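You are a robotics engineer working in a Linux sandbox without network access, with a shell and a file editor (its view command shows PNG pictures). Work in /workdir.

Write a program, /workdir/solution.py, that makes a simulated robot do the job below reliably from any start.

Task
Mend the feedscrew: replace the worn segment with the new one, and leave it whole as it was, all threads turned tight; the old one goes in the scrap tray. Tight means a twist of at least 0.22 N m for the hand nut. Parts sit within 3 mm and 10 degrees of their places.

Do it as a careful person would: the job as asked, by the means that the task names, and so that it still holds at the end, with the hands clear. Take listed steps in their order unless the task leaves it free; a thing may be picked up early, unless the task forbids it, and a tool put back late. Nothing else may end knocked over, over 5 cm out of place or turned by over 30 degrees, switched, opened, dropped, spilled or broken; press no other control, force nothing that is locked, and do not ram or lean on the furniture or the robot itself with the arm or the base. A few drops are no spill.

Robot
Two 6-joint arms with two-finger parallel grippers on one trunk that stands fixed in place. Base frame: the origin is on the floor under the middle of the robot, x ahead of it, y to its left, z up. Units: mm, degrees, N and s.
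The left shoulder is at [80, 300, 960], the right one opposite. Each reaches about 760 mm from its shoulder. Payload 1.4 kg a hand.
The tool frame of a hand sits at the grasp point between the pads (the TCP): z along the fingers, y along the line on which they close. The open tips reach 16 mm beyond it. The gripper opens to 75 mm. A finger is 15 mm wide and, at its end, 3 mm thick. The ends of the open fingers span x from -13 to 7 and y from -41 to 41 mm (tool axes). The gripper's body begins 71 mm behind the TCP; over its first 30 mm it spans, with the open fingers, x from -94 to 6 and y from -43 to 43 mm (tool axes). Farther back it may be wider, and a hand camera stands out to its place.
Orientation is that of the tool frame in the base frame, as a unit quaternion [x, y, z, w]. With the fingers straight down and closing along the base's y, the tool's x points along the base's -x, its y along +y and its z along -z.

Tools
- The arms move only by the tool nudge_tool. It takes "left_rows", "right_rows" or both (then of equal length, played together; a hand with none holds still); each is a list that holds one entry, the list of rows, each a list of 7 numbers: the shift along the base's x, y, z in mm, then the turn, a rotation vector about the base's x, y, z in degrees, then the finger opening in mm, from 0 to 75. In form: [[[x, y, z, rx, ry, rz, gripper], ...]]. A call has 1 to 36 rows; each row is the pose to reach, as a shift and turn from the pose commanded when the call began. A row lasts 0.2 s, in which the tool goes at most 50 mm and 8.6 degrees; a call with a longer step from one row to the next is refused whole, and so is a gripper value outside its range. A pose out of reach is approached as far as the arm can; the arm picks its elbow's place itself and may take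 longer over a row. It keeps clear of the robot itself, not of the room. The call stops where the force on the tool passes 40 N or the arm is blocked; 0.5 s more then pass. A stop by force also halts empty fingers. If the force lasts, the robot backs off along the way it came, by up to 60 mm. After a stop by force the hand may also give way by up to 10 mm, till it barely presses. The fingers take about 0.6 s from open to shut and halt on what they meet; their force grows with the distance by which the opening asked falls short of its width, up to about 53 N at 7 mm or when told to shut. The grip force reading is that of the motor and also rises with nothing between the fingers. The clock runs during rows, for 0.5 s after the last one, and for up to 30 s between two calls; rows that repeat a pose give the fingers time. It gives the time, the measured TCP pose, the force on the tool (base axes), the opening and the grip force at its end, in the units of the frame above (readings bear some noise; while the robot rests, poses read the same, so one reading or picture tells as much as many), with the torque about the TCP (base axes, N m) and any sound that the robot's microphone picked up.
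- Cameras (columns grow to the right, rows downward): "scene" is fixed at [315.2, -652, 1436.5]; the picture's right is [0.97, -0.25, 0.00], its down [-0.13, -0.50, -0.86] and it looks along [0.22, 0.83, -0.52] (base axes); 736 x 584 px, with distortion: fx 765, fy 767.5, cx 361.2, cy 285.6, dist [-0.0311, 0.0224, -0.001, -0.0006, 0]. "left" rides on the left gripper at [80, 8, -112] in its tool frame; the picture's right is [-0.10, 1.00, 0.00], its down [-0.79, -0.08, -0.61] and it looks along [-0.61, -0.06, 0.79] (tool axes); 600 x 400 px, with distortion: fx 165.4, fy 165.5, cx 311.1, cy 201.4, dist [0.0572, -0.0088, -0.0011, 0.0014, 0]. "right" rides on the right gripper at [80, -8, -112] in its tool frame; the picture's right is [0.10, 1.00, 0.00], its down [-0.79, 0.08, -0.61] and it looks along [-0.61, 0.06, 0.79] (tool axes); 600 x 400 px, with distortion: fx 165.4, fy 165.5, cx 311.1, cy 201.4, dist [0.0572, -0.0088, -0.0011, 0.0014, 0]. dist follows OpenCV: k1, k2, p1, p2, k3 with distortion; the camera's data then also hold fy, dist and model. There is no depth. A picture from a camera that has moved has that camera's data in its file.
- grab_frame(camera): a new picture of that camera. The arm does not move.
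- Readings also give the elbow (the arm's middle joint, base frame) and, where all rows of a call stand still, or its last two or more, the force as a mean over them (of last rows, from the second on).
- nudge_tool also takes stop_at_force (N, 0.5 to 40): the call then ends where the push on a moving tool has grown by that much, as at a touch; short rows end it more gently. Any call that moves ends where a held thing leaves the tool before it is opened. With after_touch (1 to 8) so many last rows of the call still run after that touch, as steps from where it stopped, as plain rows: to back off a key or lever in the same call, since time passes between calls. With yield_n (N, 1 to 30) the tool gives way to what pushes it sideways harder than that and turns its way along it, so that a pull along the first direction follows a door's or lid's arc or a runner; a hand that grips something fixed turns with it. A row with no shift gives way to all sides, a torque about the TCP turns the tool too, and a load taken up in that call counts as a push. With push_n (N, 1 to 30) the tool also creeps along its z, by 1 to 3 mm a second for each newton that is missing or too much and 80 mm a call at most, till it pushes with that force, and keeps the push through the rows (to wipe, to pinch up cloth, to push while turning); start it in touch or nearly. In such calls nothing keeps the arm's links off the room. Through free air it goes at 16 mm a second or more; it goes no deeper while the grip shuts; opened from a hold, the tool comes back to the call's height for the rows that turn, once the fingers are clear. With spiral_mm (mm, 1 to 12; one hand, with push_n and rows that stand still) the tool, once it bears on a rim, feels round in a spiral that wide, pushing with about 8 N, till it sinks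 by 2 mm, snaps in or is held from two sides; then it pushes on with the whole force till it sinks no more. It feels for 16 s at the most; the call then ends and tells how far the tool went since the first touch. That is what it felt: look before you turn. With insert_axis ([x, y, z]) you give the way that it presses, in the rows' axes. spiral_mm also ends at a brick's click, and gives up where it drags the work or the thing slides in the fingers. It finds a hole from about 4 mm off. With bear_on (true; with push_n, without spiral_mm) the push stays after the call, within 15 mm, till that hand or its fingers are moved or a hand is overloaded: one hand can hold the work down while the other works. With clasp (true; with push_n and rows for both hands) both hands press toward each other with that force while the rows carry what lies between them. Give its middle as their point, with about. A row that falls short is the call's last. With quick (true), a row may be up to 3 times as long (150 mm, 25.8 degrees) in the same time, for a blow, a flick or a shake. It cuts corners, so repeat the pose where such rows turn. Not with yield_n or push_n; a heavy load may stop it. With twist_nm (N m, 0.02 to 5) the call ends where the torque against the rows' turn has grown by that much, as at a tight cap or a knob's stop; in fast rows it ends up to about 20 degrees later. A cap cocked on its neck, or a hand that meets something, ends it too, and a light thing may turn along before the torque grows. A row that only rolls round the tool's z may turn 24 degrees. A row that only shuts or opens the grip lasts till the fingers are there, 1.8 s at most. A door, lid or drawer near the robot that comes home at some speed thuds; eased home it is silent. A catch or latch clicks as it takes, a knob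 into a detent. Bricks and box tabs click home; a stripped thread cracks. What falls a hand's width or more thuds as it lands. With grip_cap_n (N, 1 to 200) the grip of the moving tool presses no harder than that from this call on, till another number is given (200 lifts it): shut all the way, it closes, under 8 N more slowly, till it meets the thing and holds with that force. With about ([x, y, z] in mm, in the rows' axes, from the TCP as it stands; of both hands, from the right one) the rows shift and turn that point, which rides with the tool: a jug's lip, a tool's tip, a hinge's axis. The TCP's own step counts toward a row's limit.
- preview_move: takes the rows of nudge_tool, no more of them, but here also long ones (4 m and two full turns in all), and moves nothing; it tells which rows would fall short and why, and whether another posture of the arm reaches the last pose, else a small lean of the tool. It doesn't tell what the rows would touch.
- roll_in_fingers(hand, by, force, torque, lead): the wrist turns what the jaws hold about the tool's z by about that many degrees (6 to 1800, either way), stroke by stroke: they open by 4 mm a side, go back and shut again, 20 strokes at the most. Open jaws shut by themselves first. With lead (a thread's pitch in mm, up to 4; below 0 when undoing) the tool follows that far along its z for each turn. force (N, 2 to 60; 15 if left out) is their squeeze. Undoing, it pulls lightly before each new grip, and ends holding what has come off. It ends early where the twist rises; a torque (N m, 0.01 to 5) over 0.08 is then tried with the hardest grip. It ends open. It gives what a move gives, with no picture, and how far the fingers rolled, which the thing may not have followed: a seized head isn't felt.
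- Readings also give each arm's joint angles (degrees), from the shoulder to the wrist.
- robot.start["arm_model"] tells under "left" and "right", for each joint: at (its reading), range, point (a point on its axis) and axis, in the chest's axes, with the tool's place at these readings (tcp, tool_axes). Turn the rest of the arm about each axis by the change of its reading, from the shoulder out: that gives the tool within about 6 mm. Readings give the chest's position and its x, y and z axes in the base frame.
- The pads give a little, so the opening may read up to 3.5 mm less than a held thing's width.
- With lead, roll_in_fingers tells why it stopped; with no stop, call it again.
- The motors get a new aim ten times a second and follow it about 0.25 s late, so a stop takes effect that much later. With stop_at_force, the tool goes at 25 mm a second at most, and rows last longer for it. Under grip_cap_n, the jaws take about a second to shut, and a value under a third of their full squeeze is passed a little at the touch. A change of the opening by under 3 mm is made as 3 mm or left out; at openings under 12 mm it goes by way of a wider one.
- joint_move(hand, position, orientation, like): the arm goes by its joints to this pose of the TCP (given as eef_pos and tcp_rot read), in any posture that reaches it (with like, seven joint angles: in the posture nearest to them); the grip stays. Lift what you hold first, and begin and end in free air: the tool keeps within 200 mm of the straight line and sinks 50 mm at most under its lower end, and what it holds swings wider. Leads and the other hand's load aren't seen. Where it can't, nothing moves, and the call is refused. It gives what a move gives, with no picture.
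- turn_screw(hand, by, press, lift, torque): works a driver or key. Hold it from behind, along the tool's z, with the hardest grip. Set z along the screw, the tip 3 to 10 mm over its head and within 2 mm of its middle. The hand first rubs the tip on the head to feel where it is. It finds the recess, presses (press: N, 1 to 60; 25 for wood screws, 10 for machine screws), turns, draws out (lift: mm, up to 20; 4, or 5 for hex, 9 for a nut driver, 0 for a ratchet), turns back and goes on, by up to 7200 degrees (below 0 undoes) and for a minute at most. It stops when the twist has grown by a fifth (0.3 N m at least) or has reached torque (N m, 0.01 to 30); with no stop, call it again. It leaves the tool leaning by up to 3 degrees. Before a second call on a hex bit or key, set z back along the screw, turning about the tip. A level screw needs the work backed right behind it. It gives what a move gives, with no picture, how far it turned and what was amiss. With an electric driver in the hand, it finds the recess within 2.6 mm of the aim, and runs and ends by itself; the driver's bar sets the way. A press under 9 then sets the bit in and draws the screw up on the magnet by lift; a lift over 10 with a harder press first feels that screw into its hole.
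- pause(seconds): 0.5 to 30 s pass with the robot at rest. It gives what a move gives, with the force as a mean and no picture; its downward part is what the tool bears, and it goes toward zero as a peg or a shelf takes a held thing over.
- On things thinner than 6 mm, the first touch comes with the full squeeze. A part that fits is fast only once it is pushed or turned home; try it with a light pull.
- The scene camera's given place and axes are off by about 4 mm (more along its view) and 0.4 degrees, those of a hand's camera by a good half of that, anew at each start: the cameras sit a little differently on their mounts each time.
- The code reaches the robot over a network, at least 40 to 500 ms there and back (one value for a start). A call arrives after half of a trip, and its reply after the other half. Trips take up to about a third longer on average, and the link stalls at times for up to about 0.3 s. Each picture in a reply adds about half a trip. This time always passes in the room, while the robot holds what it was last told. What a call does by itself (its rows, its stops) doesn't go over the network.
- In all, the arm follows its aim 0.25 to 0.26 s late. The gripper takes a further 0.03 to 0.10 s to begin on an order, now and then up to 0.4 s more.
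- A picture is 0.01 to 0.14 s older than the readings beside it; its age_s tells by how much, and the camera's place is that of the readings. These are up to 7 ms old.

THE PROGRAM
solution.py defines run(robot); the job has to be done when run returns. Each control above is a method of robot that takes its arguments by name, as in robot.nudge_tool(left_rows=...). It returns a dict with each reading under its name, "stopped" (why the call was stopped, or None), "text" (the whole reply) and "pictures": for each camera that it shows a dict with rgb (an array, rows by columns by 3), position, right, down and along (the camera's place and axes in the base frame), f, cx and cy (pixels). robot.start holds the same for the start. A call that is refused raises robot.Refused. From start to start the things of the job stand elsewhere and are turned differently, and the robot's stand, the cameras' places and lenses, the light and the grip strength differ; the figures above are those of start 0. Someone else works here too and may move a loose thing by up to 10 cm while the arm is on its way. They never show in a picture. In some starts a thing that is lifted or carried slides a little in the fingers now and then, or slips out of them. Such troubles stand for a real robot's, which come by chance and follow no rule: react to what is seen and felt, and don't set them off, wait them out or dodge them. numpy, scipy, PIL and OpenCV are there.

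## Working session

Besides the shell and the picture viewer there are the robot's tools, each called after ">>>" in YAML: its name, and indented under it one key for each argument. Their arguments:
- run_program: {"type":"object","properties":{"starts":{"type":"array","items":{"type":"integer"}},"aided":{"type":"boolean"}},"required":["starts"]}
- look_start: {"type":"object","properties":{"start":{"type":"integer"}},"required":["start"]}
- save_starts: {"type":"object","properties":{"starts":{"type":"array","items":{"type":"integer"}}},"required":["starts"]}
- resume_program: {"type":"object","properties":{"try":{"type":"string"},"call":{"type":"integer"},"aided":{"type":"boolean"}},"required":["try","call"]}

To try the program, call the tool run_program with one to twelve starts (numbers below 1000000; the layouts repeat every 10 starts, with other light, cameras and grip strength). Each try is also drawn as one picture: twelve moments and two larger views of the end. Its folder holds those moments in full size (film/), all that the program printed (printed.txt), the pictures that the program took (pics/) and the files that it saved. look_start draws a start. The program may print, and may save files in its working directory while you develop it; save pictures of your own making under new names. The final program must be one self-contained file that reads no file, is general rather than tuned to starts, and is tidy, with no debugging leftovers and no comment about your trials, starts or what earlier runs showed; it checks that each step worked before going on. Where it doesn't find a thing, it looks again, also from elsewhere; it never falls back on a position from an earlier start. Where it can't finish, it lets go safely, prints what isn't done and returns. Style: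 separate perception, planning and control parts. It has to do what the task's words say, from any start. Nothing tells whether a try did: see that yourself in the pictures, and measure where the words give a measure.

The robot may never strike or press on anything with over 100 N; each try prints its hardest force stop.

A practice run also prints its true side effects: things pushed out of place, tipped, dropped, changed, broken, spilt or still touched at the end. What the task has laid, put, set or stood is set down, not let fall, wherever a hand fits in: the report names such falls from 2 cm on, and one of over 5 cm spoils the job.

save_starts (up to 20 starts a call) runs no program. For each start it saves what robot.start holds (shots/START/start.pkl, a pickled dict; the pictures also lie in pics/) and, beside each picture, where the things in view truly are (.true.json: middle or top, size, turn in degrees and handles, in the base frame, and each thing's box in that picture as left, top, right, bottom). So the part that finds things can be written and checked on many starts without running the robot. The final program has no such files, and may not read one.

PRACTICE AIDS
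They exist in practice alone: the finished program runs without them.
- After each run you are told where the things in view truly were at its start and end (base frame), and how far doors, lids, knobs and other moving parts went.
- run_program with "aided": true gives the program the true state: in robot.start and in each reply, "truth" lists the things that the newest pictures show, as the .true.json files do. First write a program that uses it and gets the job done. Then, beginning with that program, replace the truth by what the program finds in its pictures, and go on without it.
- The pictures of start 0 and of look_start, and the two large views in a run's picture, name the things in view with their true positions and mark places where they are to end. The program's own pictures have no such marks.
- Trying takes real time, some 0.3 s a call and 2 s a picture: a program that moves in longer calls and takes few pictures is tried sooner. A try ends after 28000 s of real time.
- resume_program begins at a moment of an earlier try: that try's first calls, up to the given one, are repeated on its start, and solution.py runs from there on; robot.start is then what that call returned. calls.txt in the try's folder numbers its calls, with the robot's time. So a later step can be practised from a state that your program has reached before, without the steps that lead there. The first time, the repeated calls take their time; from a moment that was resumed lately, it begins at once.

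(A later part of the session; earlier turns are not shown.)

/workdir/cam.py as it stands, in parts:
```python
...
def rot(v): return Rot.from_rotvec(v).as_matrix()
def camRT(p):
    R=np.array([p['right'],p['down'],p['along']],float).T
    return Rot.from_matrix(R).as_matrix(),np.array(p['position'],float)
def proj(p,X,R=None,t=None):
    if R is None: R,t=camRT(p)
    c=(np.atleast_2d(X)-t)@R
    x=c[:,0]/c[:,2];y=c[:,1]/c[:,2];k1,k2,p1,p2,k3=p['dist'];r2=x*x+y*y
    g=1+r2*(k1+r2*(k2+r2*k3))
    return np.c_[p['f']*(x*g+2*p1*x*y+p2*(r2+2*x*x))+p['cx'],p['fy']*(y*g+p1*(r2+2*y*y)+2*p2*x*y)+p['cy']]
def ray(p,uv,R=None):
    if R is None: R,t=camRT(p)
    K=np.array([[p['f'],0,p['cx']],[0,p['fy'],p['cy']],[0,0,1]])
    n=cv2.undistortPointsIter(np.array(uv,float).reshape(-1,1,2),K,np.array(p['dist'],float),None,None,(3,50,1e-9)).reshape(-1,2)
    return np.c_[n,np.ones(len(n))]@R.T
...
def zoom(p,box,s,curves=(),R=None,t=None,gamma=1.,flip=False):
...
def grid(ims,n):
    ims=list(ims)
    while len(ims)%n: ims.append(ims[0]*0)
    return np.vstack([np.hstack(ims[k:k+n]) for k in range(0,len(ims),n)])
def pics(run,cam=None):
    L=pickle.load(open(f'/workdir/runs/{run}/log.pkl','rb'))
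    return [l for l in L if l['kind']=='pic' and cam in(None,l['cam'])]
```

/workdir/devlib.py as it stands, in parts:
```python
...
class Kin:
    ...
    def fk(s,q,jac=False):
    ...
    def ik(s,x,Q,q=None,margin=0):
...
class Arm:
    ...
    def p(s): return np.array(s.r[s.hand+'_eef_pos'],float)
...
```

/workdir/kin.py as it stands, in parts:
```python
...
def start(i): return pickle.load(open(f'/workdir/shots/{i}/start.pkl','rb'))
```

View /workdir/v/a.png

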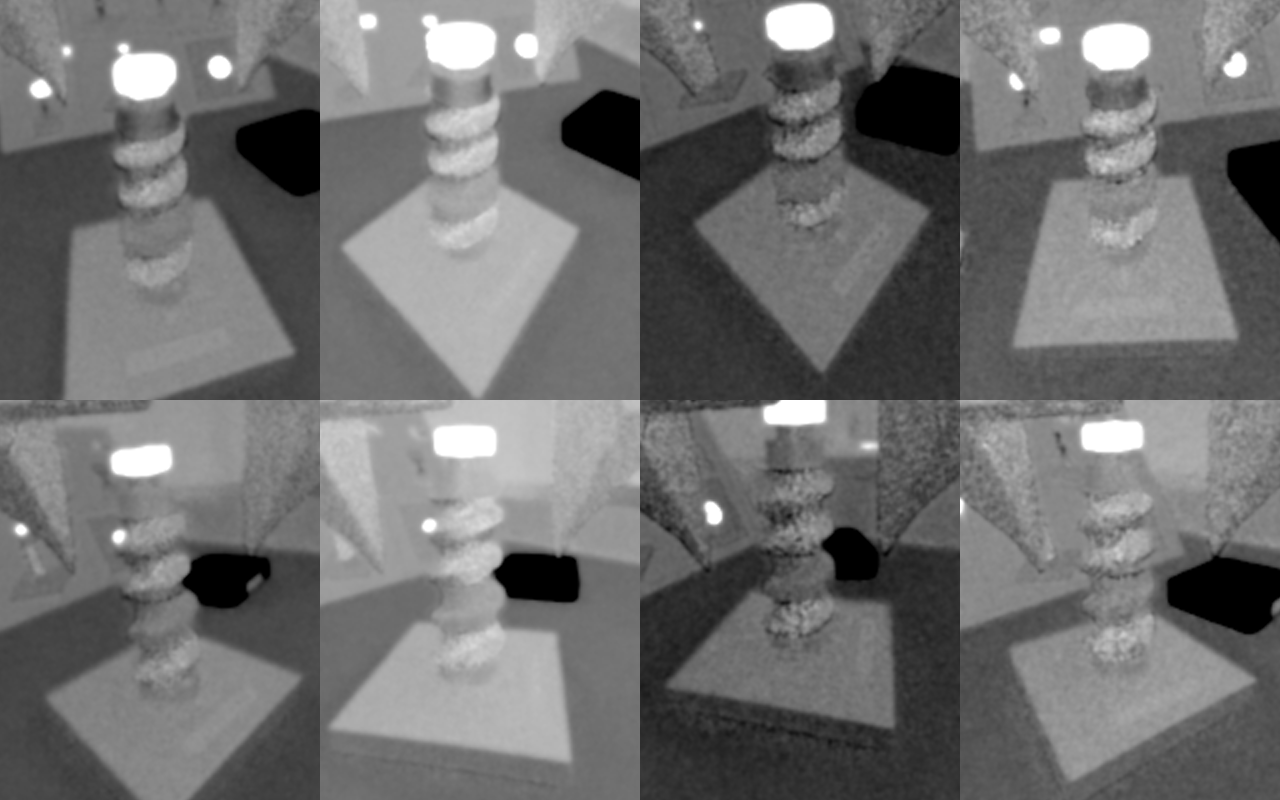

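```bash
cd /workdir && cat > fitv.py <<'E'
from cam import *
from scipy.ndimage import map_coordinates, gaussian_filter1d
def chroma(p):
    f=cv2.GaussianBlur(p['rgb'].astype(np.float32),(0,0),0.7)
    return np.log((f[...,2]+8)/(f[...,0]*.5+f[...,1]*.5+8)),f.mean(2),f[...,2]-f[...,0]*.5-f[...,1]*.5
def search(img,uv,n,reach,spread=1.5):
    s=np.arange(-reach-3,reach+3.01,.5);t=np.c_[-n[:,1],n[:,0]]
    pr=0
    for k in(-spread,0,spread):
        P=uv[:,None]+s[None,:,None]*n[:,None]+k*t[:,None]
        pr=pr+map_coordinates(img,[P[...,1],P[...,0]],order=1,mode='nearest')/3
    g=-gaussian_filter1d(pr,2,axis=1,order=1)*2
    i=g[:,6:-6].argmax(1)+6;k=np.arange(len(i))
    a,b,c=g[k,i-1],g[k,i],g[k,i+1]
    d=np.clip(.5*(a-c)/np.minimum(a-2*b+c,-1e-9),-1,1)
    return s[i]+.5*d,b,(i>6)&(i<len(s)-7)
def plate_pts(h=65,z=756,n=24):
    P=[];N=[]
    for k in range(4):
        R=rot([0,0,k*np.pi/2]);u=np.linspace(-h+4,h-4,n)
        P.append(np.c_[np.full(n,h),u,np.full(n,z)]@R.T);N.append(np.tile(R[:,0],(n,1)))
    return np.vstack(P),np.vstack(N)
def cyl_sil(p,R,t,r,z0,z1,n=40):
    """points on the outline of an upright cylinder at the origin, with outward image normals"""
    a=np.linspace(0,2*np.pi,48,endpoint=False)
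    C=np.vstack([np.c_[r*np.cos(a),r*np.sin(a),np.full(48,z)] for z in(z0,z1)])
    uv=proj(p,C,R,t);h=cv2.convexHull(uv.astype(np.float32),returnPoints=False)[:,0]
    h=np.r_[h,h[0]];L=np.r_[0,np.cumsum(np.linalg.norm(np.diff(uv[h],axis=0),axis=1))]
    s=np.linspace(0,L[-1],n,endpoint=False)
    X=np.array([np.interp(s,L,C[h,k]) for k in range(3)]).T
    j=np.searchsorted(L,s,side='right')-1;d=uv[h[j+1]]-uv[h[j]];d/=np.linalg.norm(d,axis=1)[:,None]
    nn=np.c_[d[:,1],-d[:,0]];nn*=np.sign(((proj(p,X,R,t)-uv.mean(0))*nn).sum(1))[:,None]
    return X,nn
def fit_view(p,R,t,nut=(18.5,908,921),dbg=None):
    ch,lum,blue=chroma(p)
    u0=proj(p,[0,0,915],R,t)[0];rp=19*p['f']/np.linalg.norm(t-[0,0,915])
    n,lab,st,ce=cv2.connectedComponentsWithStats((ch>.45).astype(np.uint8))
    c=[i for i in range(1,n) if np.linalg.norm(ce[i]-u0)<35 and st[i,4]>rp*rp*.8]
    if not c: return None
    u=ce[max(c,key=lambda i:st[i,4])]
    d0,d1=ray(p,[u0,u],R);d0/=np.linalg.norm(d0);d1/=np.linalg.norm(d1)
    R=rot(np.cross(d1,d0))@R
    P0,N0=plate_pts()
    for reach in(16,10,6,3,2,2):
        uv=proj(p,P0,R,t);tt=proj(p,P0+np.cross([0,0,1],N0),R,t)-uv;nn=np.c_[tt[:,1],-tt[:,0]];nn/=np.linalg.norm(nn,axis=1)[:,None]
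        nn*=np.sign(((proj(p,P0+N0,R,t)-uv)*nn).sum(1))[:,None]
        d=P0[:,:2]-t[:2];k=np.clip(-(t[:2]@d.T)/(d*d).sum(1),0,1)
        vis=(np.linalg.norm(t[:2]+k[:,None]*d,axis=1)>32)|(k>=1)
        vis&=(uv[:,0]>4)&(uv[:,0]<595)&(uv[:,1]>3)&(uv[:,1]<396)
        o,g,ok=search(ch,uv,nn,reach)
        ok&=vis&(g>.02)&(g<.12)&(map_coordinates(cv2.erode(lum,np.ones((5,5))),(uv+o[:,None]*nn).T[::-1],order=0,mode='nearest')>70)
        X1,u1,n1=P0[ok],(uv+o[:,None]*nn)[ok],nn[ok]
        X2,n2=cyl_sil(p,R,t,*nut);uv=proj(p,X2,R,t)
        o,g,ok=search(blue,uv,n2,min(reach,4),.7);ok&=g>8
        X=np.vstack([X1,X2[ok]]);U=np.vstack([u1,(uv+o[:,None]*n2)[ok]]);N=np.vstack([n1,n2[ok]])
        f=lambda x:np.r_[((proj(p,X,rot(x[:3]/100)@R,t+x[3:])-U)*N).sum(1),x*.03]
        s=least_squares(f,np.zeros(6),loss='cauchy',f_scale=max(.4,reach/5))
        R,t=rot(s.x[:3]/100)@R,t+s.x[3:]
    r=s.fun[:-6]
    return dict(R=R,t=t,X=X,U=U,N=N,n1=len(X1),rms=(np.median(abs(r[:len(X1)])),np.median(abs(r[len(X1):]))),cov=np.linalg.inv(s.jac.T@s.jac)*.3**2)
if __name__=='__main__':
    out={};ims=[]
    for run in ['002_start4']+[f'008_start{k}' for k in(20,21,22,23,25,26,29)]:
        out[run]=[]
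        for e in pics(run,'left'):
            m=[t for t in e['truth'] if t['name']=='mandrel' and 'centre' in t]
            if not m or e['tag']=='park': continue
            m=m[0];p=e['pic'];Q=rot([0,0,np.radians(m['yaw'])]);c=np.r_[m['centre'][:2],0]
            R,t=camRT(p)
            try: f=fit_view(p,Q.T@R,Q.T@(t-c))
            except Exception as x: f=None
            if f is None: continue
            f.update(Q=Q,c=c,r=e['r'],tag=e['tag'],cam={k:v for k,v in p.items() if k!='rgb'});out[run].append(f)
            if run[-2:] in('21','22','23'):
              Rw,tw=Q@f['R'],Q@f['t']+c
              print(run[-2:],f"{e['tag']:14s}",f['n1'],len(f['X'])-f['n1'],np.round(f['rms'],2),'dR(cam)',np.round(np.degrees(Rot.from_matrix(R.T@Rw).as_rotvec()),1),'dt(cam)',np.round(R.T@(tw-t),1),'sd',np.round(np.sqrt(np.diag(f['cov'])),1))
    pickle.dump(out,open('fits.pkl','wb'))
E
python fitv.py
```

```text
21 over1          71 40 [0.1 0.3] dR(cam) [-5.3  0.4  0.5] dt(cam) [ -5.9 -14.2  -5.6] sd [0.6 0.2 0.4 1.4 2.4 1.2]
21 over2          77 39 [0.1  0.21] dR(cam) [-3.6  0.7  0.8] dt(cam) [-11.7  -0.4   2.9] sd [0.3 0.1 0.2 0.7 1.1 0.5]
21 0_22_80_960    76 40 [0.09 0.25] dR(cam) [-3.8  0.4  0.7] dt(cam) [-5.8 -1.  -4.6] sd [0.2 0.1 0.2 0.5 0.7 0.4]
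21 50_28_70_945   75 40 [0.12 0.2 ] dR(cam) [-2.1 -1.2 -2.3] dt(cam) [-1.4  1.  -7.7] sd [0.2 0.1 0.2 0.5 0.5 0.3]
21 0_33_60_930    74 40 [0.2  0.23] dR(cam) [-3.2  0.3  0.8] dt(cam) [-5.5  4.2 -4.8] sd [0.4 0.1 0.1 0.4 0.8 0.6]
21 -50_28_70_945  75 40 [0.15 0.24] dR(cam) [-0.6  1.3  3.5] dt(cam) [-4.8  7.2 -0.9] sd [0.2 0.2 0.2 0.6 0.5 0.3]
21 0_33_60_930    77 40 [0.15 0.24] dR(cam) [-3.5  0.5  0.7] dt(cam) [-4.2  2.8 -5.9] sd [0.2 0.1 0.1 0.4 0.5 0.4]
21 -30_42_80_870  64 38 [0.13 0.22] dR(cam) [-2.3  0.9  3.4] dt(cam) [-5.1  5.6 -3.8] sd [0.3 0.2 0.2 0.4 0.4 0.6]
21 0_48_90_830    55 21 [0.09 0.53] dR(cam) [-4.3  0.4  1. ] dt(cam) [-3.9  3.3 -4.4] sd [0.6 0.2 0.3 0.8 0.3 1.3]
21 30_42_80_870   69 37 [0.18 0.19] dR(cam) [-3.2 -0.2 -1.5] dt(cam) [-4.3  3.3 -8.4] sd [0.3 0.1 0.2 0.5 0.3 0.7]
21 0_46_70_900    67 40 [0.21 0.18] dR(cam) [-3.3  0.8  1.1] dt(cam) [-5.5  6.7 -5.8] sd [0.3 0.1 0.2 0.5 0.4 0.6]
21 0_30_10_965    41 39 [0.14 0.34] dR(cam) [-3.4  0.6  0.8] dt(cam) [-5.5  2.  -4.2] sd [0.2 0.1 0.3 0.5 0.5 0.4]
22 over1          73 40 [0.11 0.36] dR(cam) [ 1.1 -2.4 -2.3] dt(cam) [ 3.1  1.2 -1.6] sd [0.2 0.3 0.3 1.3 1.1 0.8]
22 over2          78 40 [0.08 0.24] dR(cam) [ 1.4 -2.1 -1.8] dt(cam) [ 3.4 -0.5 -3.7] sd [0.2 0.1 0.2 0.5 0.8 0.3]
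22 0_22_80_960    75 40 [0.14 0.24] dR(cam) [ 1.3 -2.5 -1.7] dt(cam) [ 1.9  1.8 -1.8] sd [0.2 0.2 0.2 0.7 0.7 0.3]
22 50_28_70_945   79 40 [0.07 0.25] dR(cam) [ 3.8 -0.7  0.2] dt(cam) [ 2.9  6.1 -0.5] sd [0.2 0.2 0.2 0.6 0.5 0.3]
22 0_33_60_930    74 40 [0.2  0.24] dR(cam) [ 1.8 -2.6 -1.5] dt(cam) [ 2.8  1.9 -1.8] sd [0.2 0.2 0.2 0.6 0.5 0.4]
22 -50_28_70_945  79 40 [0.27 0.31] dR(cam) [-1.8 -1.3 -1.4] dt(cam) [-0.4 -1.2 -0.3] sd [0.2 0.5 0.2 1.1 0.6 0.7]
22 0_33_60_930    74 38 [0.21 0.22] dR(cam) [ 1.7 -2.4 -1.7] dt(cam) [ 3.5  1.6 -2.3] sd [0.2 0.2 0.3 0.6 0.5 0.4]
22 -30_42_80_870  80 40 [0.12 0.11] dR(cam) [-1.5 -2.1 -1.9] dt(cam) [ 1.2 -2.3 -2.2] sd [0.1 0.3 0.2 0.2 0.4 0.6]
22 0_48_90_830    50 8 [0.06 0.17] dR(cam) [ 0.7 -2.5 -1.4] dt(cam) [ 4.3 -5.3  0.9] sd [0.2 0.2 0.4 0.8 0.6 1. ]
22 30_42_80_870   72 37 [0.12 0.2 ] dR(cam) [ 3.2 -2.  -0.3] dt(cam) [ 6.   1.7 -1. ] sd [0.2 0.1 0.2 0.4 0.3 0.6]
22 0_46_70_900    70 37 [0.14 0.38] dR(cam) [ 1.7 -2.7 -1.4] dt(cam) [ 4.   0.2 -3.5] sd [0.2 0.2 0.2 0.4 0.5 0.7]
22 0_30_10_965    53 39 [0.11 0.49] dR(cam) [ 1.6 -2.4 -1.9] dt(cam) [ 4.8  0.9 -1.9] sd [0.1 0.1 0.2 0.4 0.4 0.2]
23 over2          75 40 [0.14 0.27] dR(cam) [4.  2.2 0. ] dt(cam) [0.6 6.6 3.1] sd [0.3 0.2 0.3 1.2 1.2 0.6]
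23 0_22_80_960    73 37 [0.13 0.31] dR(cam) [4.5 1.8 0.2] dt(cam) [-1.   5.5  3.6] sd [0.2 0.2 0.2 0.6 0.6 0.3]
23 50_28_70_945   78 37 [0.1  0.21] dR(cam) [1.1 3.1 3. ] dt(cam) [-2.   1.   8.9] sd [0.2 0.1 0.2 0.5 0.6 0.3]
23 0_33_60_930    71 40 [0.16 0.27] dR(cam) [4.9 1.7 0.2] dt(cam) [-1.1  3.1  3. ] sd [0.2 0.2 0.2 0.5 0.5 0.3]
23 -50_28_70_945  80 40 [0.23 0.24] dR(cam) [ 3.8 -0.2 -3.6] dt(cam) [-2.2  4.5 -0. ] sd [0.1 0.3 0.2 0.7 0.5 0.4]
23 0_33_60_930    73 40 [0.19 0.25] dR(cam) [ 4.9  1.9 -0.1] dt(cam) [0.5 2.5 3. ] sd [0.2 0.2 0.2 0.5 0.5 0.4]
23 -30_42_80_870  76 32 [0.18 0.1 ] dR(cam) [ 3.2  0.8 -3. ] dt(cam) [-1.8 -2.6 -1.7] sd [0.1 0.3 0.2 0.3 0.5 0.7]
23 30_42_80_870   76 32 [0.15 0.38] dR(cam) [2.2 2.3 2.7] dt(cam) [ 2.2 -3.6  6.3] sd [0.3 0.1 0.2 0.5 0.3 0.8]
23 0_46_70_900    69 39 [0.24 0.45] dR(cam) [4.7 1.5 0.1] dt(cam) [-0.6 -0.9  0.7] sd [0.2 0.3 0.3 0.6 0.5 0.6]
23 0_30_10_965    57 40 [0.13 0.48] dR(cam) [ 4.5  1.7 -0. ] dt(cam) [-1.2  2.4  3.1] sd [0.1 0.1 0.2 0.4 0.4 0.2]
```

```bash
cd /workdir && cat > ba.py <<'E'
from cam import *
from devlib import Kin,J
import sys
np.set_printoptions(linewidth=200,suppress=True,precision=2)
F=pickle.load(open('fits.pkl','rb'))
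st=pickle.load(open('shots/4/start.pkl','rb'));K=Kin(st,'left')
print(K.pt,K.ax,K.at,K.rng,K.tcp)
def prep(f):
    r=f['r'];p=np.array(r['left_eef_pos']);R=Rot.from_quat(r['left_tcp_rot']).as_matrix()
    q,e=K.ik(p,R,np.array(r['left_joint angles'])[J]);f['q']=q
    Rc,tc=camRT(f['cam']);f['mR']=R.T@Rc;f['mt']=R.T@(tc-p)
    x,Q,Jm,P=K.fk(q,True)
    A=Jm[3:].T
    com=x+Q@[0,0,-150]
    f['g']=np.array([np.cross(com-P[i],[0,0,-1])@A[i] for i in range(6)])/np.array([1,400,400,100,100,100])
def model(f,x,mode):
    q=f['q']+x[:6]+x[6:12]*f['g']
    p,R=K.fk(q);p=p+x[18:21]
    if 'T' in mode: 
        p0=K.fk(f['q'])[0];p=p0+(p-p0)*x[24]+x[18:21]
    Rc=R@f['mR']@rot(np.radians(x[12:15]));tc=p+R@(f['mt']+x[15:18])
    Q=rot([0,0,np.radians(x[21])])@f['Q']
    return Q.T@Rc,Q.T@(tc-f['c'])
def res(x,fs,mode,sig):
    out=[]
    for f in fs:
        R,t=model(f,x,mode);X=f['X'].copy();n=f['n1']
        X[:n,:2]*=1+x[22]/65;X[n:,2]+=x[23];X[n:,:2]*=1+x[25]/18.5;X[n:,2]+=(X[n:,2]-914.5)/6.5*x[26]
        out.append(((proj(f['cam'],X,R,t)-f['U'])*f['N']).sum(1))
    return np.r_[np.concatenate(out),(x-x0)/sig*.5]
x0=np.zeros(27);x0[24]=1
for mode in ['J','JG','JGT']:
  print(mode)
  for run,fs in F.items():
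    fs=[f for f in fs if len(f['X'])-f['n1']>25 and f['n1']>50 and max(f['rms'])<.5]
    for f in fs: prep(f)
    sig=np.r_[[3.]*6,[2 if 'G' in mode else .001]*6,[.4]*3,[3.]*3,[.5]*3,.3,1,2,1 if 'T' in mode else .001,1,1]
    s=least_squares(res,x0,args=(fs,mode,sig),loss='cauchy',f_scale=.5)
    x=s.x;print(run[-2:],len(fs),f'med {np.median(abs(s.fun[:-27])):.2f}','q',x[:6],'g',x[6:12] if 'G' in mode else '','cam',x[12:15],x[15:18],'base',x[18:22],'geo',x[22:])
E
time python ba.py
```

```text
[[  60.1  300.   919.1]
 [  80.1  300.1  960. ]
 [ 197.9  300.9 1196.3]
 [ 440.4  302.6 1127. ]
 [ 480.6  302.9 1053.4]
 [ 441.4  303.  1017.7]] [[ 0.    0.   -1.  ]
 [-0.01  1.    0.  ]
 [-0.01  1.    0.  ]
 [-0.01  1.    0.  ]
 [ 1.    0.01  0.01]
 [-0.01 -0.01  1.  ]] [-0.39 26.49 93.2  59.76 90.66 -0.38] [[-148.  173.]
 [ -88.  118.]
 [   2.  175.]
 [ -88.   88.]
 [   2.  178.]
 [-118.  118.]] [398.7 304.5 886.3]
J
t4 4 med 0.24 q [-0.36 -1.27  1.23  1.23  0.23  0.59] g  cam [-1.91 -0.05  0.  ] [-3.96 -4.46  1.36] base [ 0.01 -0.04  0.   -0.13] geo [0.91 0.35 1.   0.32 0.2 ]
20 5 med 0.14 q [ 0.04  0.19  0.47  1.93  0.35 -2.5 ] g  cam [ 0.37  0.01 -0.02] [  3.72   1.67 -10.24] base [ 8.44 -0.05  0.01 -0.17] geo [ 0.88  1.75  1.   -0.16 -0.03]
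21 10 med 0.28 q [ 0.12 -0.11  0.17 -3.61  0.14 -0.86] g  cam [ 0.05 -0.04 -0.05] [-2.19 -0.62 -7.24] base [-14.77  -0.04   1.55  -0.65] geo [ 0.82  1.61  1.   -0.24  0.29]
22 11 med 0.23 q [-1.68 -0.57  0.59  1.29 -3.6  -0.82] g  cam [0.52 0.12 0.23] [-1.02 -4.17 -7.24] base [ 5.75  0.04 -3.41  0.8 ] geo [0.68 1.12 1.   0.14 0.13]
23 10 med 0.34 q [ 0.55 -0.09  1.16  3.28  1.09  2.52] g  cam [-0.17 -0.    1.31] [ 0.44 -2.27 -4.19] base [19.45 -0.02  0.03 -0.03] geo [ 0.89  1.24  1.   -0.04  0.29]
25 3 med 0.12 q [ 0.21 -0.82  1.13 -0.55  0.73  3.26] g  cam [-0.09  0.41  0.11] [-1.69  0.17 -0.16] base [ 0.05  0.02 -0.01  0.56] geo [1.04 1.43 1.   0.3  0.31]
26 10 med 0.26 q [-0.24 -0.55  1.26  0.24 -0.61  1.53] g  cam [-0.04  0.3   0.1 ] [ 1.04  2.65 -6.85] base [4.67 0.03 1.21 0.12] geo [0.6  0.72 1.   0.12 0.35]
29 9 med 0.25 q [-0.92 -1.06  1.63  0.64 -0.34 -3.4 ] g  cam [-0.19  0.21  0.17] [  3.14  -0.88 -10.52] base [ 7.11 -8.29 -0.05 -0.04] geo [1.25 2.33 1.   0.19 0.31]
JG
t4 4 med 0.24 q [-0.33 -2.52  1.89 -0.13  0.06  0.57] g [ 0.    0.52 -0.5   0.82  1.45 -0.52] cam [-0.16 -0.05  0.01] [-0.99 -3.94  0.93] base [-0.05 -0.03  0.01 -0.18] geo [1.09 0.69 1.   0.38 0.24]
20 5 med 0.13 q [ 0.1  -0.88  1.48  2.52  0.37 -2.56] g [ 0.    0.57 -1.71  1.37  0.13  0.04] cam [ 0.47 -0.02 -0.04] [ 5.1   1.54 -5.4 ] base [11.21 -0.06 -0.02 -0.28] geo [ 0.56  0.94  1.   -0.25 -0.07]
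21 10 med 0.22 q [ 0.23 -0.07 -0.3  -3.48  0.32 -0.7 ] g [ -0.     0.26  -0.33   1.12   1.14 121.37] cam [ 0.28 -0.07 -0.05] [ 0.96 -0.2  -2.68] base [-17.31  -0.04   5.97  -0.67] geo [ 0.94  1.53  1.   -0.19  0.33]
22 11 med 0.22 q [-1.72 -0.4   0.14  1.4  -3.57 -0.74] g [ 0.   -0.01  0.16  0.52  0.33  0.38] cam [0.51 0.13 0.28] [ 1.09 -4.31 -3.73] base [ 4.7   0.03 -0.45  0.92] geo [0.62 0.82 1.   0.19 0.11]
23 10 med 0.29 q [ 0.37 -0.31 -0.49  3.33  0.99  2.87] g [-0.    0.02  2.34  0.38  0.19 -0.19] cam [0.09 0.06 1.54] [ 0.07 -3.06  0.85] base [17.95  0.05 -0.09  0.35] geo [ 0.11 -0.73  1.   -0.07  0.12]
25 3 med 0.13 q [ 0.2  -0.55  1.   -0.9   0.74  2.97] g [-0.   -0.09  0.28  0.91  0.56 -0.25] cam [0.08 0.14 0.03] [-2.54  0.51  0.16] base [ 0.03  0.02 -0.01  0.14] geo [0.66 0.52 1.   0.2  0.27]
26 10 med 0.23 q [-0.27 -1.4   0.61  0.24 -0.64  1.57] g [-0.    0.57  1.21  0.29  0.83  0.15] cam [0.33 0.35 0.1 ] [ 0.79  2.16 -4.92] base [5.29 0.05 0.19 0.24] geo [ 0.2  -0.25  1.    0.05  0.31]
29 9 med 0.20 q [-1.05 -5.34  3.9   1.34 -0.43 -3.46] g [ 0.    2.41 -0.85 -0.36 -1.55 17.16] cam [-0.4   0.31  0.26] [  1.09  -0.74 -13.42] base [ 15.87 -13.84 -10.62  -0.03] geo [0.88 1.27 1.   0.01 0.3 ]
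JGT
t4 4 med 0.17 q [-0.    0.03 -0.02 -0.    0.23  0.88] g [-0.   -0.02  0.01  0.    1.22 -3.45] cam [-0.65  0.04  0.  ] [-0.02  0.    0.04] base [-0.09  0.02  0.03 -0.08] geo [  0.43  -0.8  289.15   0.38   0.01]
20 5 med 0.13 q [ 0.11 -0.84  3.17  2.49  0.36 -2.56] g [-0.    0.57 -4.39  2.45  0.09  0.04] cam [ 0.45 -0.04 -0.03] [ 5.16  0.74 -4.05] base [ 6.59 -0.18 -0.02 -0.32] geo [ 0.09 -0.18  1.26 -0.37 -0.11]
21 10 med 0.20 q [ 6.01 -2.06  0.64 -3.24  0.31 -1.36] g [ 0.    1.21 -0.22  1.05  0.95  1.21] cam [ 0.16 -0.45 -0.14] [ 0.62 -0.26 -3.13] base [-0.02 25.08 -0.05 -7.34] geo [ 0.62  0.82  1.2  -0.24  0.29]
22 11 med 0.23 q [-1.56 -0.26  0.05  1.38 -3.44 -0.72] g [ 0.   -0.05  0.11  0.47  0.27  0.77] cam [0.52 0.07 0.18] [ 0.67 -3.76 -4.1 ] base [ 2.18  0.17 -0.43  0.83] geo [0.64 0.86 1.11 0.16 0.13]
23 10 med 0.27 q [-6.01 -2.65 -0.17  3.79  1.31  0.87] g [0.   0.65 3.79 0.86 0.53 0.21] cam [-0.06  0.26  0.25] [ 1.41 -5.59  2.69] base [  0.03 -19.65  -2.91   5.65] geo [-0.08 -1.58  0.71 -0.1   0.16]
25 3 med 0.13 q [ 0.23 -0.31  0.79 -0.79  0.69  2.84] g [ 0.   -0.19  0.18  0.52  0.58 -0.12] cam [ 0.06  0.18 -0.  ] [-2.23  1.81  0.29] base [ 0.07  0.02 -0.02  0.04] geo [0.58 0.31 1.65 0.18 0.27]
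26 10 med 0.22 q [-0.25 -0.67  0.21  0.3  -0.57  1.61] g [-0.    0.32  0.91  0.28  0.78  0.17] cam [0.3  0.31 0.08] [ 1.41  2.94 -4.47] base [ 1.91 -0.06  0.84  0.26] geo [ 0.29 -0.07  1.36  0.08  0.32]
29 9 med 0.19 q [-0.4  -2.12  1.73  1.01 -0.32 -3.05] g [-0.    1.14 -0.65 -0.54 -1.15 20.26] cam [-0.05  0.18  0.34] [ -2.63  -2.87 -18.35] base [ 5.61 -3.92 -3.39 -0.4 ] geo [ 1.06  1.98  2.36 -0.07  0.34]
real	0m52.349s
user	1m8.694s
sys	0m0.143s
```

```bash
cd /workdir && cat > ba2.py <<'E'
from cam import *
from devlib import Kin,J
import sys
np.set_printoptions(linewidth=220,suppress=True,precision=2)
F=pickle.load(open('fits.pkl','rb'))
st=pickle.load(open('shots/4/start.pkl','rb'));K=Kin(st,'left')
# shared geometry from free poses
def geoX(f,g):
    X=f['X'].copy();n=f['n1'];X[n:,:2]*=g[0]/18.5;X[n:,2]=g[1]+(X[n:,2]-908)/13*(g[2]-g[1]);return X
def pix(f,R,t,g):
    r=((proj(f['cam'],geoX(f,g),R,t)-f['U'])*f['N']).sum(1);return r
def free(f,g):
    s=least_squares(lambda x:pix(f,rot(x[:3]/100)@f['R'],f['t']+x[3:],g),np.zeros(6),loss='cauchy',f_scale=.4);return s
fs=[f for r in F.values() for f in r if len(f['X'])-f['n1']>35 and f['n1']>65]
print(len(fs))
def rr(g): 
    r=np.concatenate([free(f,g).fun for f in fs]);return np.sign(r)*.4*np.sqrt(np.log1p((r/.4)**2))
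s=least_squares(rr,[18.5,908,921],diff_step=[1e-2,3e-4,3e-4],max_nfev=6);print(s.x,np.median(abs(s.fun)),np.median(abs(rr([18.5,908,921]))))
E
time python ba2.py
```

```text
48
[ 18.52 906.9  920.08] 0.13882600546484686 0.15499643276996303
real	0m17.482s
user	0m10.133s
sys	0m0.145s
```

```bash
cd /workdir && sed -i 's/nut=(18.5,908,921)/nut=(18.5,907,920.1)/' fitv.py && python fitv.py >/dev/null && cat > ba3.py <<'E'
from cam import *
from devlib import Kin,J
import sys
np.set_printoptions(linewidth=220,suppress=True,precision=2)
F=pickle.load(open('fits.pkl','rb'))
st=pickle.load(open('shots/4/start.pkl','rb'));K=Kin(st,'left')
def prep(f):
    r=f['r'];p=np.array(r['left_eef_pos']);R=Rot.from_quat(r['left_tcp_rot']).as_matrix()
    q,e=K.ik(p,R,np.array(r['left_joint angles'])[J]);f['q']=q;f['p']=p;f['Rt']=R
    Rc,tc=camRT(f['cam']);f['mR']=R.T@Rc;f['mt']=R.T@(tc-p)
    x,Q,Jm,P=K.fk(q,True)
    A=Jm[3:].T
    com=x+Q@[0,0,-150]
    f['g']=np.array([np.cross(com-P[i],[0,0,-1])@A[i] for i in range(6)])/np.array([1,400,400,100,100,100])
    C=f['cov']*1.5**2+np.diag([.1,.1,.1,.2,.2,.2])**2
    f['W']=np.linalg.cholesky(np.linalg.inv(C)).T
def res(x,fs,mode,sig):
    out=[]
    for f in fs:
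        q=f['q']+x[:6]+x[6:12]*f['g']
        p,R=K.fk(q)
        if 'P' in mode: p=K.fk(f['q']+x[22:28]+x[6:12]*f['g'])[0]
        p=p+x[18:21]
        Rc=R@f['mR']@rot(np.radians(x[12:15]));tc=p+R@(f['mt']+x[15:18])
        Q=rot([0,0,np.radians(x[21])])@f['Q']
        out.append(f['W']@np.r_[100*Rot.from_matrix(Q.T@Rc@f['R'].T).as_rotvec(),Q.T@(tc-f['c'])-f['t']])
    return np.r_[np.concatenate(out),x/sig]
for mode in ['J','JB','JG','JGB','JGP']:
  print(mode)
  for run,fs in F.items():
    fs=[f for f in fs if len(f['X'])-f['n1']>25 and f['n1']>50 and max(f['rms'])<.5 and f['tag']!='over1']
    if len(fs)<8: continue
    for f in fs: prep(f)
    sig=np.r_[[1.,1,1,3,3,3],[1.5 if 'G' in mode else .001]*6,[.3]*3,[2.5]*3,[20 if 'B' in mode else .5]*3,.3,[1.5]*6]
    s=least_squares(res,np.zeros(28),args=(fs,mode,sig))
    x=s.x;print(run[-2:],len(fs),f'rms {np.sqrt(np.mean(s.fun[:-28]**2)):.2f} pri {np.sum(s.fun[-28:]**2):.0f}','q',x[:6],'g' ,x[7:11],'cam',x[12:15],x[15:18],'base',x[18:22],x[22:27] if 'P' in mode else '')
E
time python ba3.py
```

```text
J
21 9 rms 2.25 pri 136 q [ 0.49 -1.85  2.03 -3.76  0.2  -0.98] g [ 0. -0. -0. -0.] cam [-0.11 -0.13 -0.08] [-0.39 -0.09 -3.55] base [-5.17  0.57  0.14 -1.19] 
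22 10 rms 1.52 pri 39 q [-1.64 -0.14  0.21  1.2  -3.39 -0.86] g [-0.  0.  0.  0.] cam [ 0.32 -0.    0.13] [-0.11 -3.14 -0.58] base [ 2.48 -0.14 -0.46  0.77] 
23 10 rms 2.59 pri 130 q [-0.44  1.62 -0.94  3.38  1.33  1.59] g [-0.  0.  0.  0.] cam [0.19 0.45 0.49] [-4.52 -3.79 -0.61] base [ 4.56 -2.3  -0.52  0.86] 
26 9 rms 1.32 pri 19 q [-0.29 -0.33  0.7   0.47 -0.51  1.54] g [-0.  0.  0.  0.] cam [-0.03  0.3   0.12] [ 0.02  2.62 -3.26] base [ 1.83 -0.23  0.03  0.2 ] 
29 9 rms 1.89 pri 23 q [-0.28  0.15  0.22  0.78 -0.44 -3.06] g [-0.  0.  0.  0.] cam [-0.18  0.36  0.33] [-0.6  -0.41 -3.86] base [ 1.62 -1.02 -0.24 -0.31] 
JB
21 9 rms 1.33 pri 4 q [-0.39 -0.43  0.36 -3.58  0.38 -0.78] g [0. 0. 0. 0.] cam [-0.12 -0.06 -0.05] [-1.64  0.05 -1.84] base [-15.51  -6.02   1.07  -0.05] 
22 10 rms 1.31 pri 8 q [-0.69 -0.58  0.53  1.34 -3.46 -0.76] g [0. 0. 0. 0.] cam [0.3  0.06 0.19] [-0.47 -3.61 -2.74] base [ 6.54  5.67 -2.97 -0.05] 
23 10 rms 1.68 pri 12 q [ 0.33 -0.34  0.93  3.57  1.26  1.53] g [ 0.  0.  0. -0.] cam [-0.05  0.47  0.5 ] [-1.28 -3.89 -1.81] base [17.94 -2.01 -3.98  0.04] 
26 9 rms 1.13 pri 7 q [-0.18 -0.77  1.31  0.32 -0.57  1.44] g [0. 0. 0. 0.] cam [-0.03  0.27  0.09] [ 0.89  2.6  -3.28] base [ 5.05  0.41  0.87 -0.01] 
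29 9 rms 1.58 pri 11 q [-0.64 -1.05  1.4   0.77 -0.26 -3.14] g [0. 0. 0. 0.] cam [-0.26  0.19  0.19] [ 0.99 -0.17 -4.98] base [ 6.24 -6.98 -2.2  -0.06] 
JG
21 9 rms 1.91 pri 96 q [ 0.5  -3.55  3.19 -3.9   0.19 -1.19] g [ 1.7  -0.97 -0.46 -0.37] cam [-0.17 -0.23 -0.17] [-0.58  0.37 -4.53] base [-3.19  0.1  -0.48 -1.44] 
22 10 rms 1.40 pri 28 q [-1.63  0.11 -0.46  1.28 -3.37 -0.77] g [-0.24  0.53  0.49  0.9 ] cam [0.48 0.01 0.15] [ 0.72 -3.26  0.34] base [ 1.62  0.09 -0.07  0.86] 
23 10 rms 1.77 pri 78 q [-0.46  3.72 -3.81  3.72  1.29  1.68] g [-1.92  2.83  1.12  1.03] cam [0.35 0.52 0.53] [-3.09 -4.13  1.71] base [ 1.9  -0.71  0.51  1.  ] 
26 9 rms 1.16 pri 12 q [-0.3  -0.23 -0.28  0.61 -0.53  1.7 ] g [-0.06  0.98  0.69  0.72] cam [0.16 0.37 0.18] [ 0.74  2.23 -2.27] base [ 1.04 -0.02  0.27  0.4 ] 
29 9 rms 1.54 pri 10 q [-0.22  0.3  -1.19  1.06 -0.34 -3.07] g [-0.37  1.54  1.05  0.64] cam [0.   0.24 0.21] [ 0.73  0.07 -1.3 ] base [ 0.64 -0.5   0.08 -0.38] 
JGB
21 9 rms 1.31 pri 4 q [-0.36 -0.71  0.42 -3.5   0.39 -0.75] g [ 0.35 -0.39  0.45  0.43] cam [-0.01 -0.06 -0.04] [-1.   -0.01 -1.05] base [-15.85  -5.73   1.43  -0.05] 
22 10 rms 1.23 pri 9 q [-0.66 -1.03  0.3   1.32 -3.46 -0.72] g [0.65 0.25 0.51 0.7 ] cam [0.45 0.06 0.2 ] [ 0.66 -3.7  -1.81] base [ 6.77  5.94 -1.97 -0.05] 
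23 10 rms 1.44 pri 16 q [ 0.45 -0.09 -0.83  3.63  1.23  1.64] g [-0.14  2.32  0.41  0.08] cam [0.06 0.53 0.55] [-0.91 -4.21 -0.24] base [17.32 -0.35 -2.77  0.06] 
26 9 rms 1.05 pri 6 q [-0.02 -0.83  0.51  0.34 -0.58  1.6 ] g [0.24 0.82 0.52 0.57] cam [0.13 0.34 0.15] [ 1.69  2.26 -2.04] base [4.29 1.95 1.99 0.  ] 
29 9 rms 1.37 pri 10 q [-0.63 -1.72  0.47  0.99 -0.34 -3.14] g [0.59 1.19 0.56 0.19] cam [-0.09  0.23  0.21] [ 1.2  -0.12 -3.82] base [ 5.88 -6.62 -2.77 -0.06] 
JGP
21 9 rms 1.93 pri 75 q [-0.22 -0.41 -0.41 -3.67  0.26 -1.5 ] g [ 1.81 -0.77 -0.35 -0.46] cam [-0.18 -0.4  -0.33] [-0.99  1.25 -4.89] base [-2.9   0.18 -0.42 -1.08] [ 0.51 -3.55  3.04 -3.83  0.08]
22 10 rms 1.31 pri 26 q [-0.87  0.09  0.09  0.82 -3.3  -0.48] g [-0.1   0.16  0.63  1.14] cam [0.5  0.15 0.17] [ 1.5  -2.06  1.26] base [ 1.18  0.05 -0.16  0.53] [-1.93 -0.28 -0.12  1.05 -3.9 ]
23 10 rms 1.55 pri 62 q [-1.06  0.27  0.27  2.43  1.62  1.42] g [-1.99  4.11  1.31  0.98] cam [0.17 0.24 0.27] [-0.72 -3.95  4.79] base [ 1.44 -0.29  0.24  1.32] [-0.69  2.73 -3.68  2.49  0.38]
26 9 rms 1.04 pri 9 q [ 0.33  0.03  0.03  0.23 -0.43  2.  ] g [0.01 0.6  0.85 0.82] cam [0.13 0.39 0.26] [ 2.31  1.31 -0.32] base [ 0.85 -0.12  0.04  0.09] [-0.52 -1.05  0.51 -0.09 -1.04]
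29 9 rms 1.45 pri 9 q [-0.5  -0.02 -0.02 -0.17 -0.03 -3.17] g [-0.1   1.67  1.31  1.3 ] cam [ 0.    0.01 -0.01] [2.59 2.39 0.41] base [ 0.48 -0.31 -0.03 -0.17] [-0.48 -0.62 -0.63  0.15 -1.13]
real	0m24.681s
user	0m14.968s
sys	0m0.113s
```

```bash
cd /workdir
cat > t1.py <<'E'
from cam import *
np.set_printoptions(linewidth=220,suppress=True,precision=2)
ims=[]
for k in range(12):
    s=pickle.load(open(f'shots/{k}/start.pkl','rb'));p=s['pictures']['left']
    R=Rot.from_quat(s['left_tcp_rot']).as_matrix();Rc,tc=camRT(p)
    print(k,R.T@(tc-s['left_eef_pos']),R.T@Rc[:,2],R.T@Rc[:,0],p['f'],p['cx'],p['cy'],p['dist'][:2],s['left_eef_pos'],s['left_width'])
for run in ['008_start21','008_start22','008_start23','008_start26']:
    e=pics(run,'left')[9];p=e['pic'];r=e['r']
    R=Rot.from_quat(r['left_tcp_rot']).as_matrix();w=r['left_width']/2
    cs=[np.array([[-4,s*w,16],[7,s*w,16],[7,s*w,-55]])@R.T+r['left_eef_pos'] for s in(-1,1)]
    cs=[np.vstack([np.linspace(c[0],c[1],4),np.linspace(c[1],c[2],10)]) for c in cs]
    ims.append(zoom(p,(170,160,470,340),3,cs,flip=True,gamma=.6))
cv2.imwrite('v/a.png',grid(ims,2))
E
python t1.py
```

```text
0 [  78.83    7.01 -111.19] [-0.61 -0.06  0.79] [-0.1  1.   0. ] 165.4 311.1 201.4 [ 0.06 -0.01] [400.4, 299.8, 884.7] 75.1
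1 [  79.37    6.8  -111.34] [-0.61 -0.06  0.79] [-0.1  1.  -0. ] 165.4 311.1 201.4 [ 0.06 -0.01] [390.9, 298.1, 891.2] 75.0
2 [  79.      7.8  -111.52] [-0.61 -0.06  0.79] [-0.1  1.   0. ] 165.4 311.1 201.4 [ 0.06 -0.01] [307.2, 300.7, 1033.2] 74.9
3 [  78.95    7.38 -111.35] [-0.61 -0.06  0.79] [-0.1  1.   0. ] 165.4 311.1 201.4 [ 0.06 -0.01] [401.7, 299.2, 888.1] 75.0
4 [  80.71    7.63 -111.37] [-0.61 -0.06  0.79] [-0.1  1.   0. ] 165.4 311.1 201.4 [ 0.06 -0.01] [398.7, 304.4, 886.4] 74.9
5 [  79.86    6.72 -111.44] [-0.61 -0.06  0.79] [-0.1  1.  -0. ] 165.4 311.1 201.4 [ 0.06 -0.01] [399.5, 296.0, 885.7] 75.0
6 [  78.53    8.93 -111.53] [-0.61 -0.06  0.79] [-0.1  1.   0. ] 165.4 311.1 201.4 [ 0.06 -0.01] [306.4, 299.8, 1032.9] 75.0
7 [  80.55    7.6  -111.59] [-0.61 -0.06  0.79] [-0.1  1.   0. ] 165.4 311.1 201.4 [ 0.06 -0.01] [306.3, 303.6, 1032.7] 74.9
8 [  78.61    8.18 -111.35] [-0.61 -0.06  0.79] [-0.1  1.  -0. ] 165.4 311.1 201.4 [ 0.06 -0.01] [398.4, 302.2, 884.7] 75.0
9 [  78.62    7.77 -111.76] [-0.61 -0.06  0.79] [-0.1  1.  -0. ] 165.4 311.1 201.4 [ 0.06 -0.01] [399.3, 299.3, 886.4] 75.1
10 [  80.64    8.09 -111.51] [-0.61 -0.06  0.79] [-0.1  1.   0. ] 165.4 311.1 201.4 [ 0.06 -0.01] [400.4, 300.1, 884.6] 75.1
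11 [  78.42    7.39 -111.82] [-0.61 -0.06  0.79] [-0.1  1.   0. ] 165.4 311.1 201.4 [ 0.06 -0.01] [391.2, 302.2, 889.3] 75.0
```

View /workdir/v/a.png

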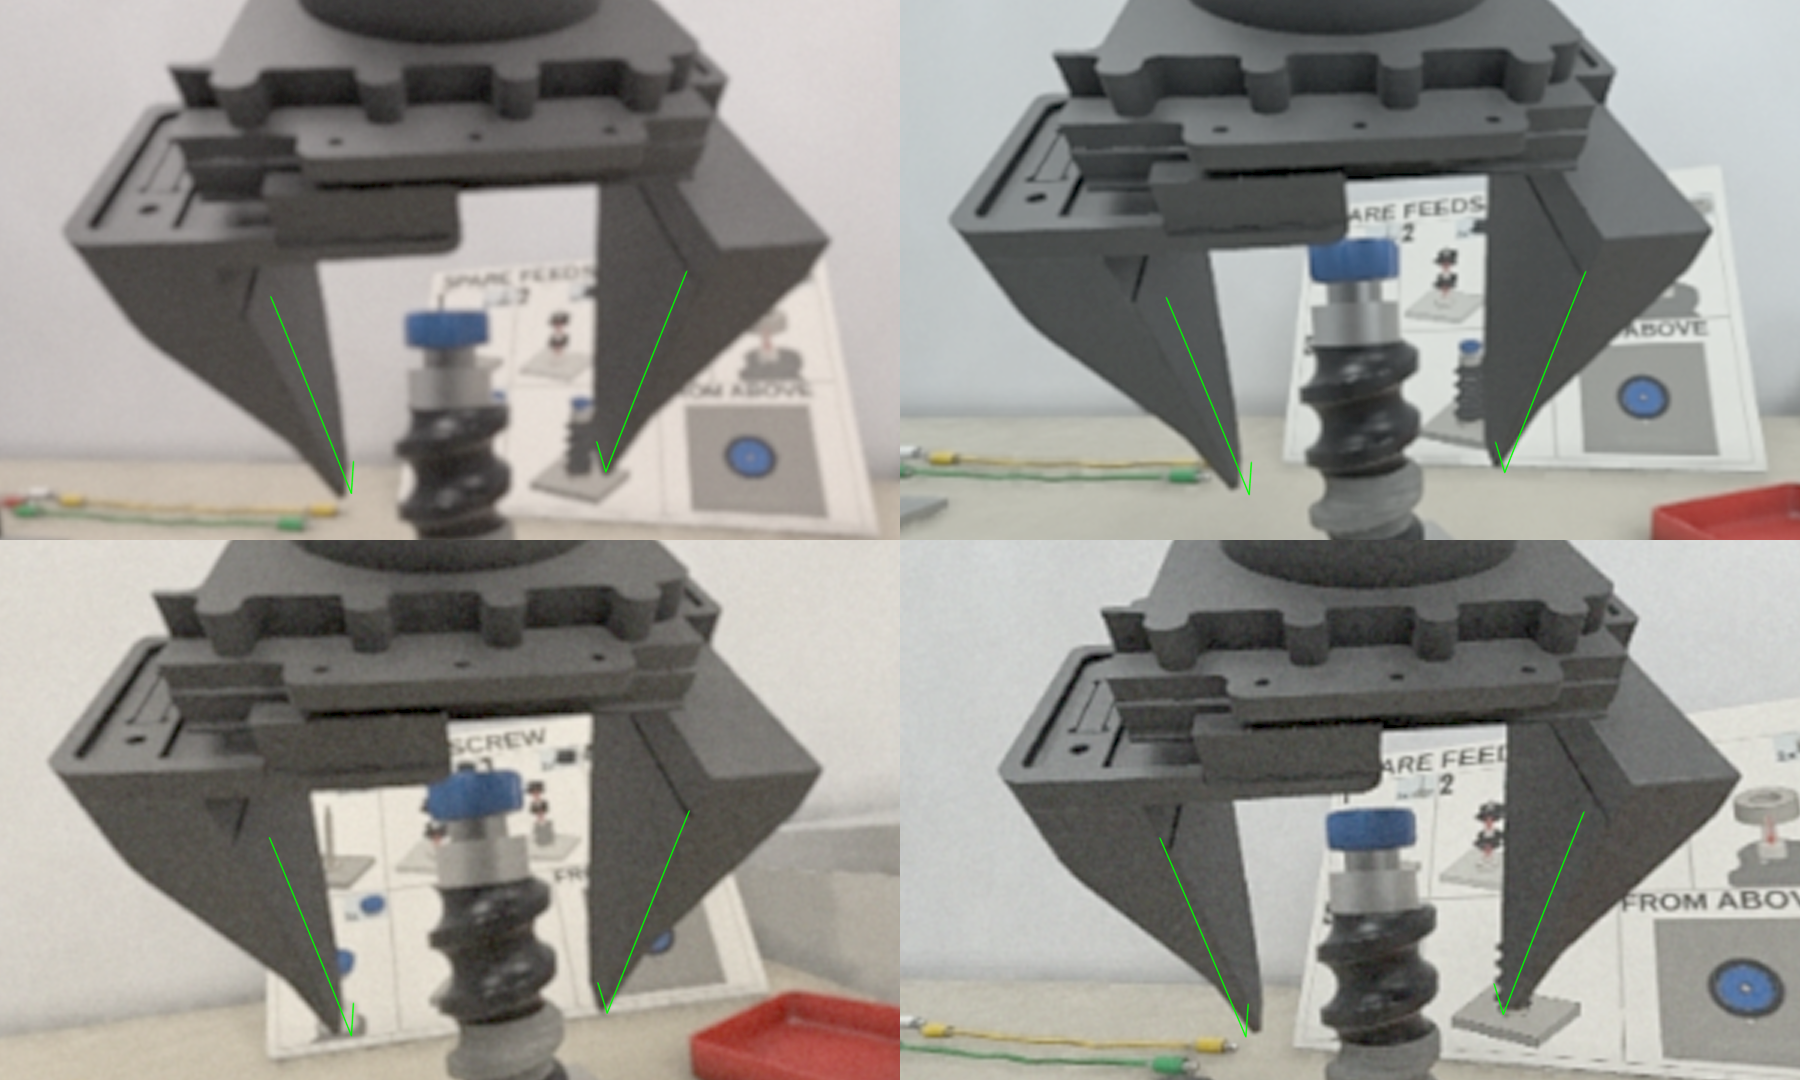

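```bash
cd /workdir && cat > fing.py <<'E'
from cam import *
from fitv import search
np.set_printoptions(linewidth=220,suppress=True,precision=2)
D=[]
for run in ['002_start4']+[f'008_start{k}' for k in(20,21,22,23,25,26,29)]:
    P=pics(run,'left');p=dict(P[2]['pic']);r=P[2]['r']
    p['rgb']=np.percentile([e['pic']['rgb'] for e in P],65,axis=0).astype(np.uint8)
    R=Rot.from_quat(r['left_tcp_rot']).as_matrix();Rc,tc=camRT(p)
    ms=np.array([(lambda R,c:np.r_[R.T@(c[1]-e['r']['left_eef_pos']),np.degrees(Rot.from_matrix(R.T@c[0]).as_rotvec())])(Rot.from_quat(e['r']['left_tcp_rot']).as_matrix(),camRT(e['pic'])) for e in P])
    print(run,ms.mean(0),ms.std(0),np.mean([e['r']['left_width'] for e in P]))
    D.append(dict(name=run,p=p,m=ms.mean(0)))
mR=rot(np.radians(np.mean([d['m'][3:] for d in D],0)));mt=np.mean([d['m'][:3] for d in D],0);print(mR,mt)
for k in range(20):
    D.append(dict(name=str(k),p=pickle.load(open(f'shots/{k}/start.pkl','rb'))['pictures']['left']))
pickle.dump((D,mR,mt),open('fing.pkl','wb'))
cv2.imwrite('v/a.png',zoom(D[2]['p'],(170,160,470,290),6,gamma=.7))
E
python fing.py
```

```text
002_start4 [  80.26    7.1  -111.97  -28.46  -31.23   91.74] [0.37 0.32 0.42 0.07 0.06 0.05] 74.89999999999999
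008_start20 [  79.32    7.43 -111.34  -28.5   -31.42   91.66] [0.28 0.36 0.21 0.07 0.05 0.05] 75.0
008_start21 [  80.42    8.42 -111.9   -28.46  -31.42   91.74] [0.24 0.34 0.27 0.06 0.07 0.05] 75.0
008_start22 [  79.48    8.3  -111.5   -28.39  -31.29   91.73] [0.28 0.21 0.19 0.05 0.04 0.05] 75.0
008_start23 [  79.71    8.85 -111.51  -28.49  -31.35   91.78] [0.47 0.19 0.25 0.04 0.06 0.05] 74.9
008_start25 [  79.77    8.88 -111.5   -28.4   -31.41   91.82] [0.5  0.27 0.31 0.07 0.05 0.03] 74.9
008_start26 [  78.81    7.85 -111.    -28.5   -31.35   91.72] [0.32 0.45 0.18 0.06 0.06 0.04] 75.0
008_start29 [  79.36    8.48 -111.39  -28.46  -31.29   91.83] [0.38 0.27 0.14 0.06 0.04 0.05] 74.9
[[-0.1  -0.79 -0.61]
 [ 1.   -0.08 -0.06]
 [-0.   -0.61  0.79]] [  79.64    8.16 -111.51]
```

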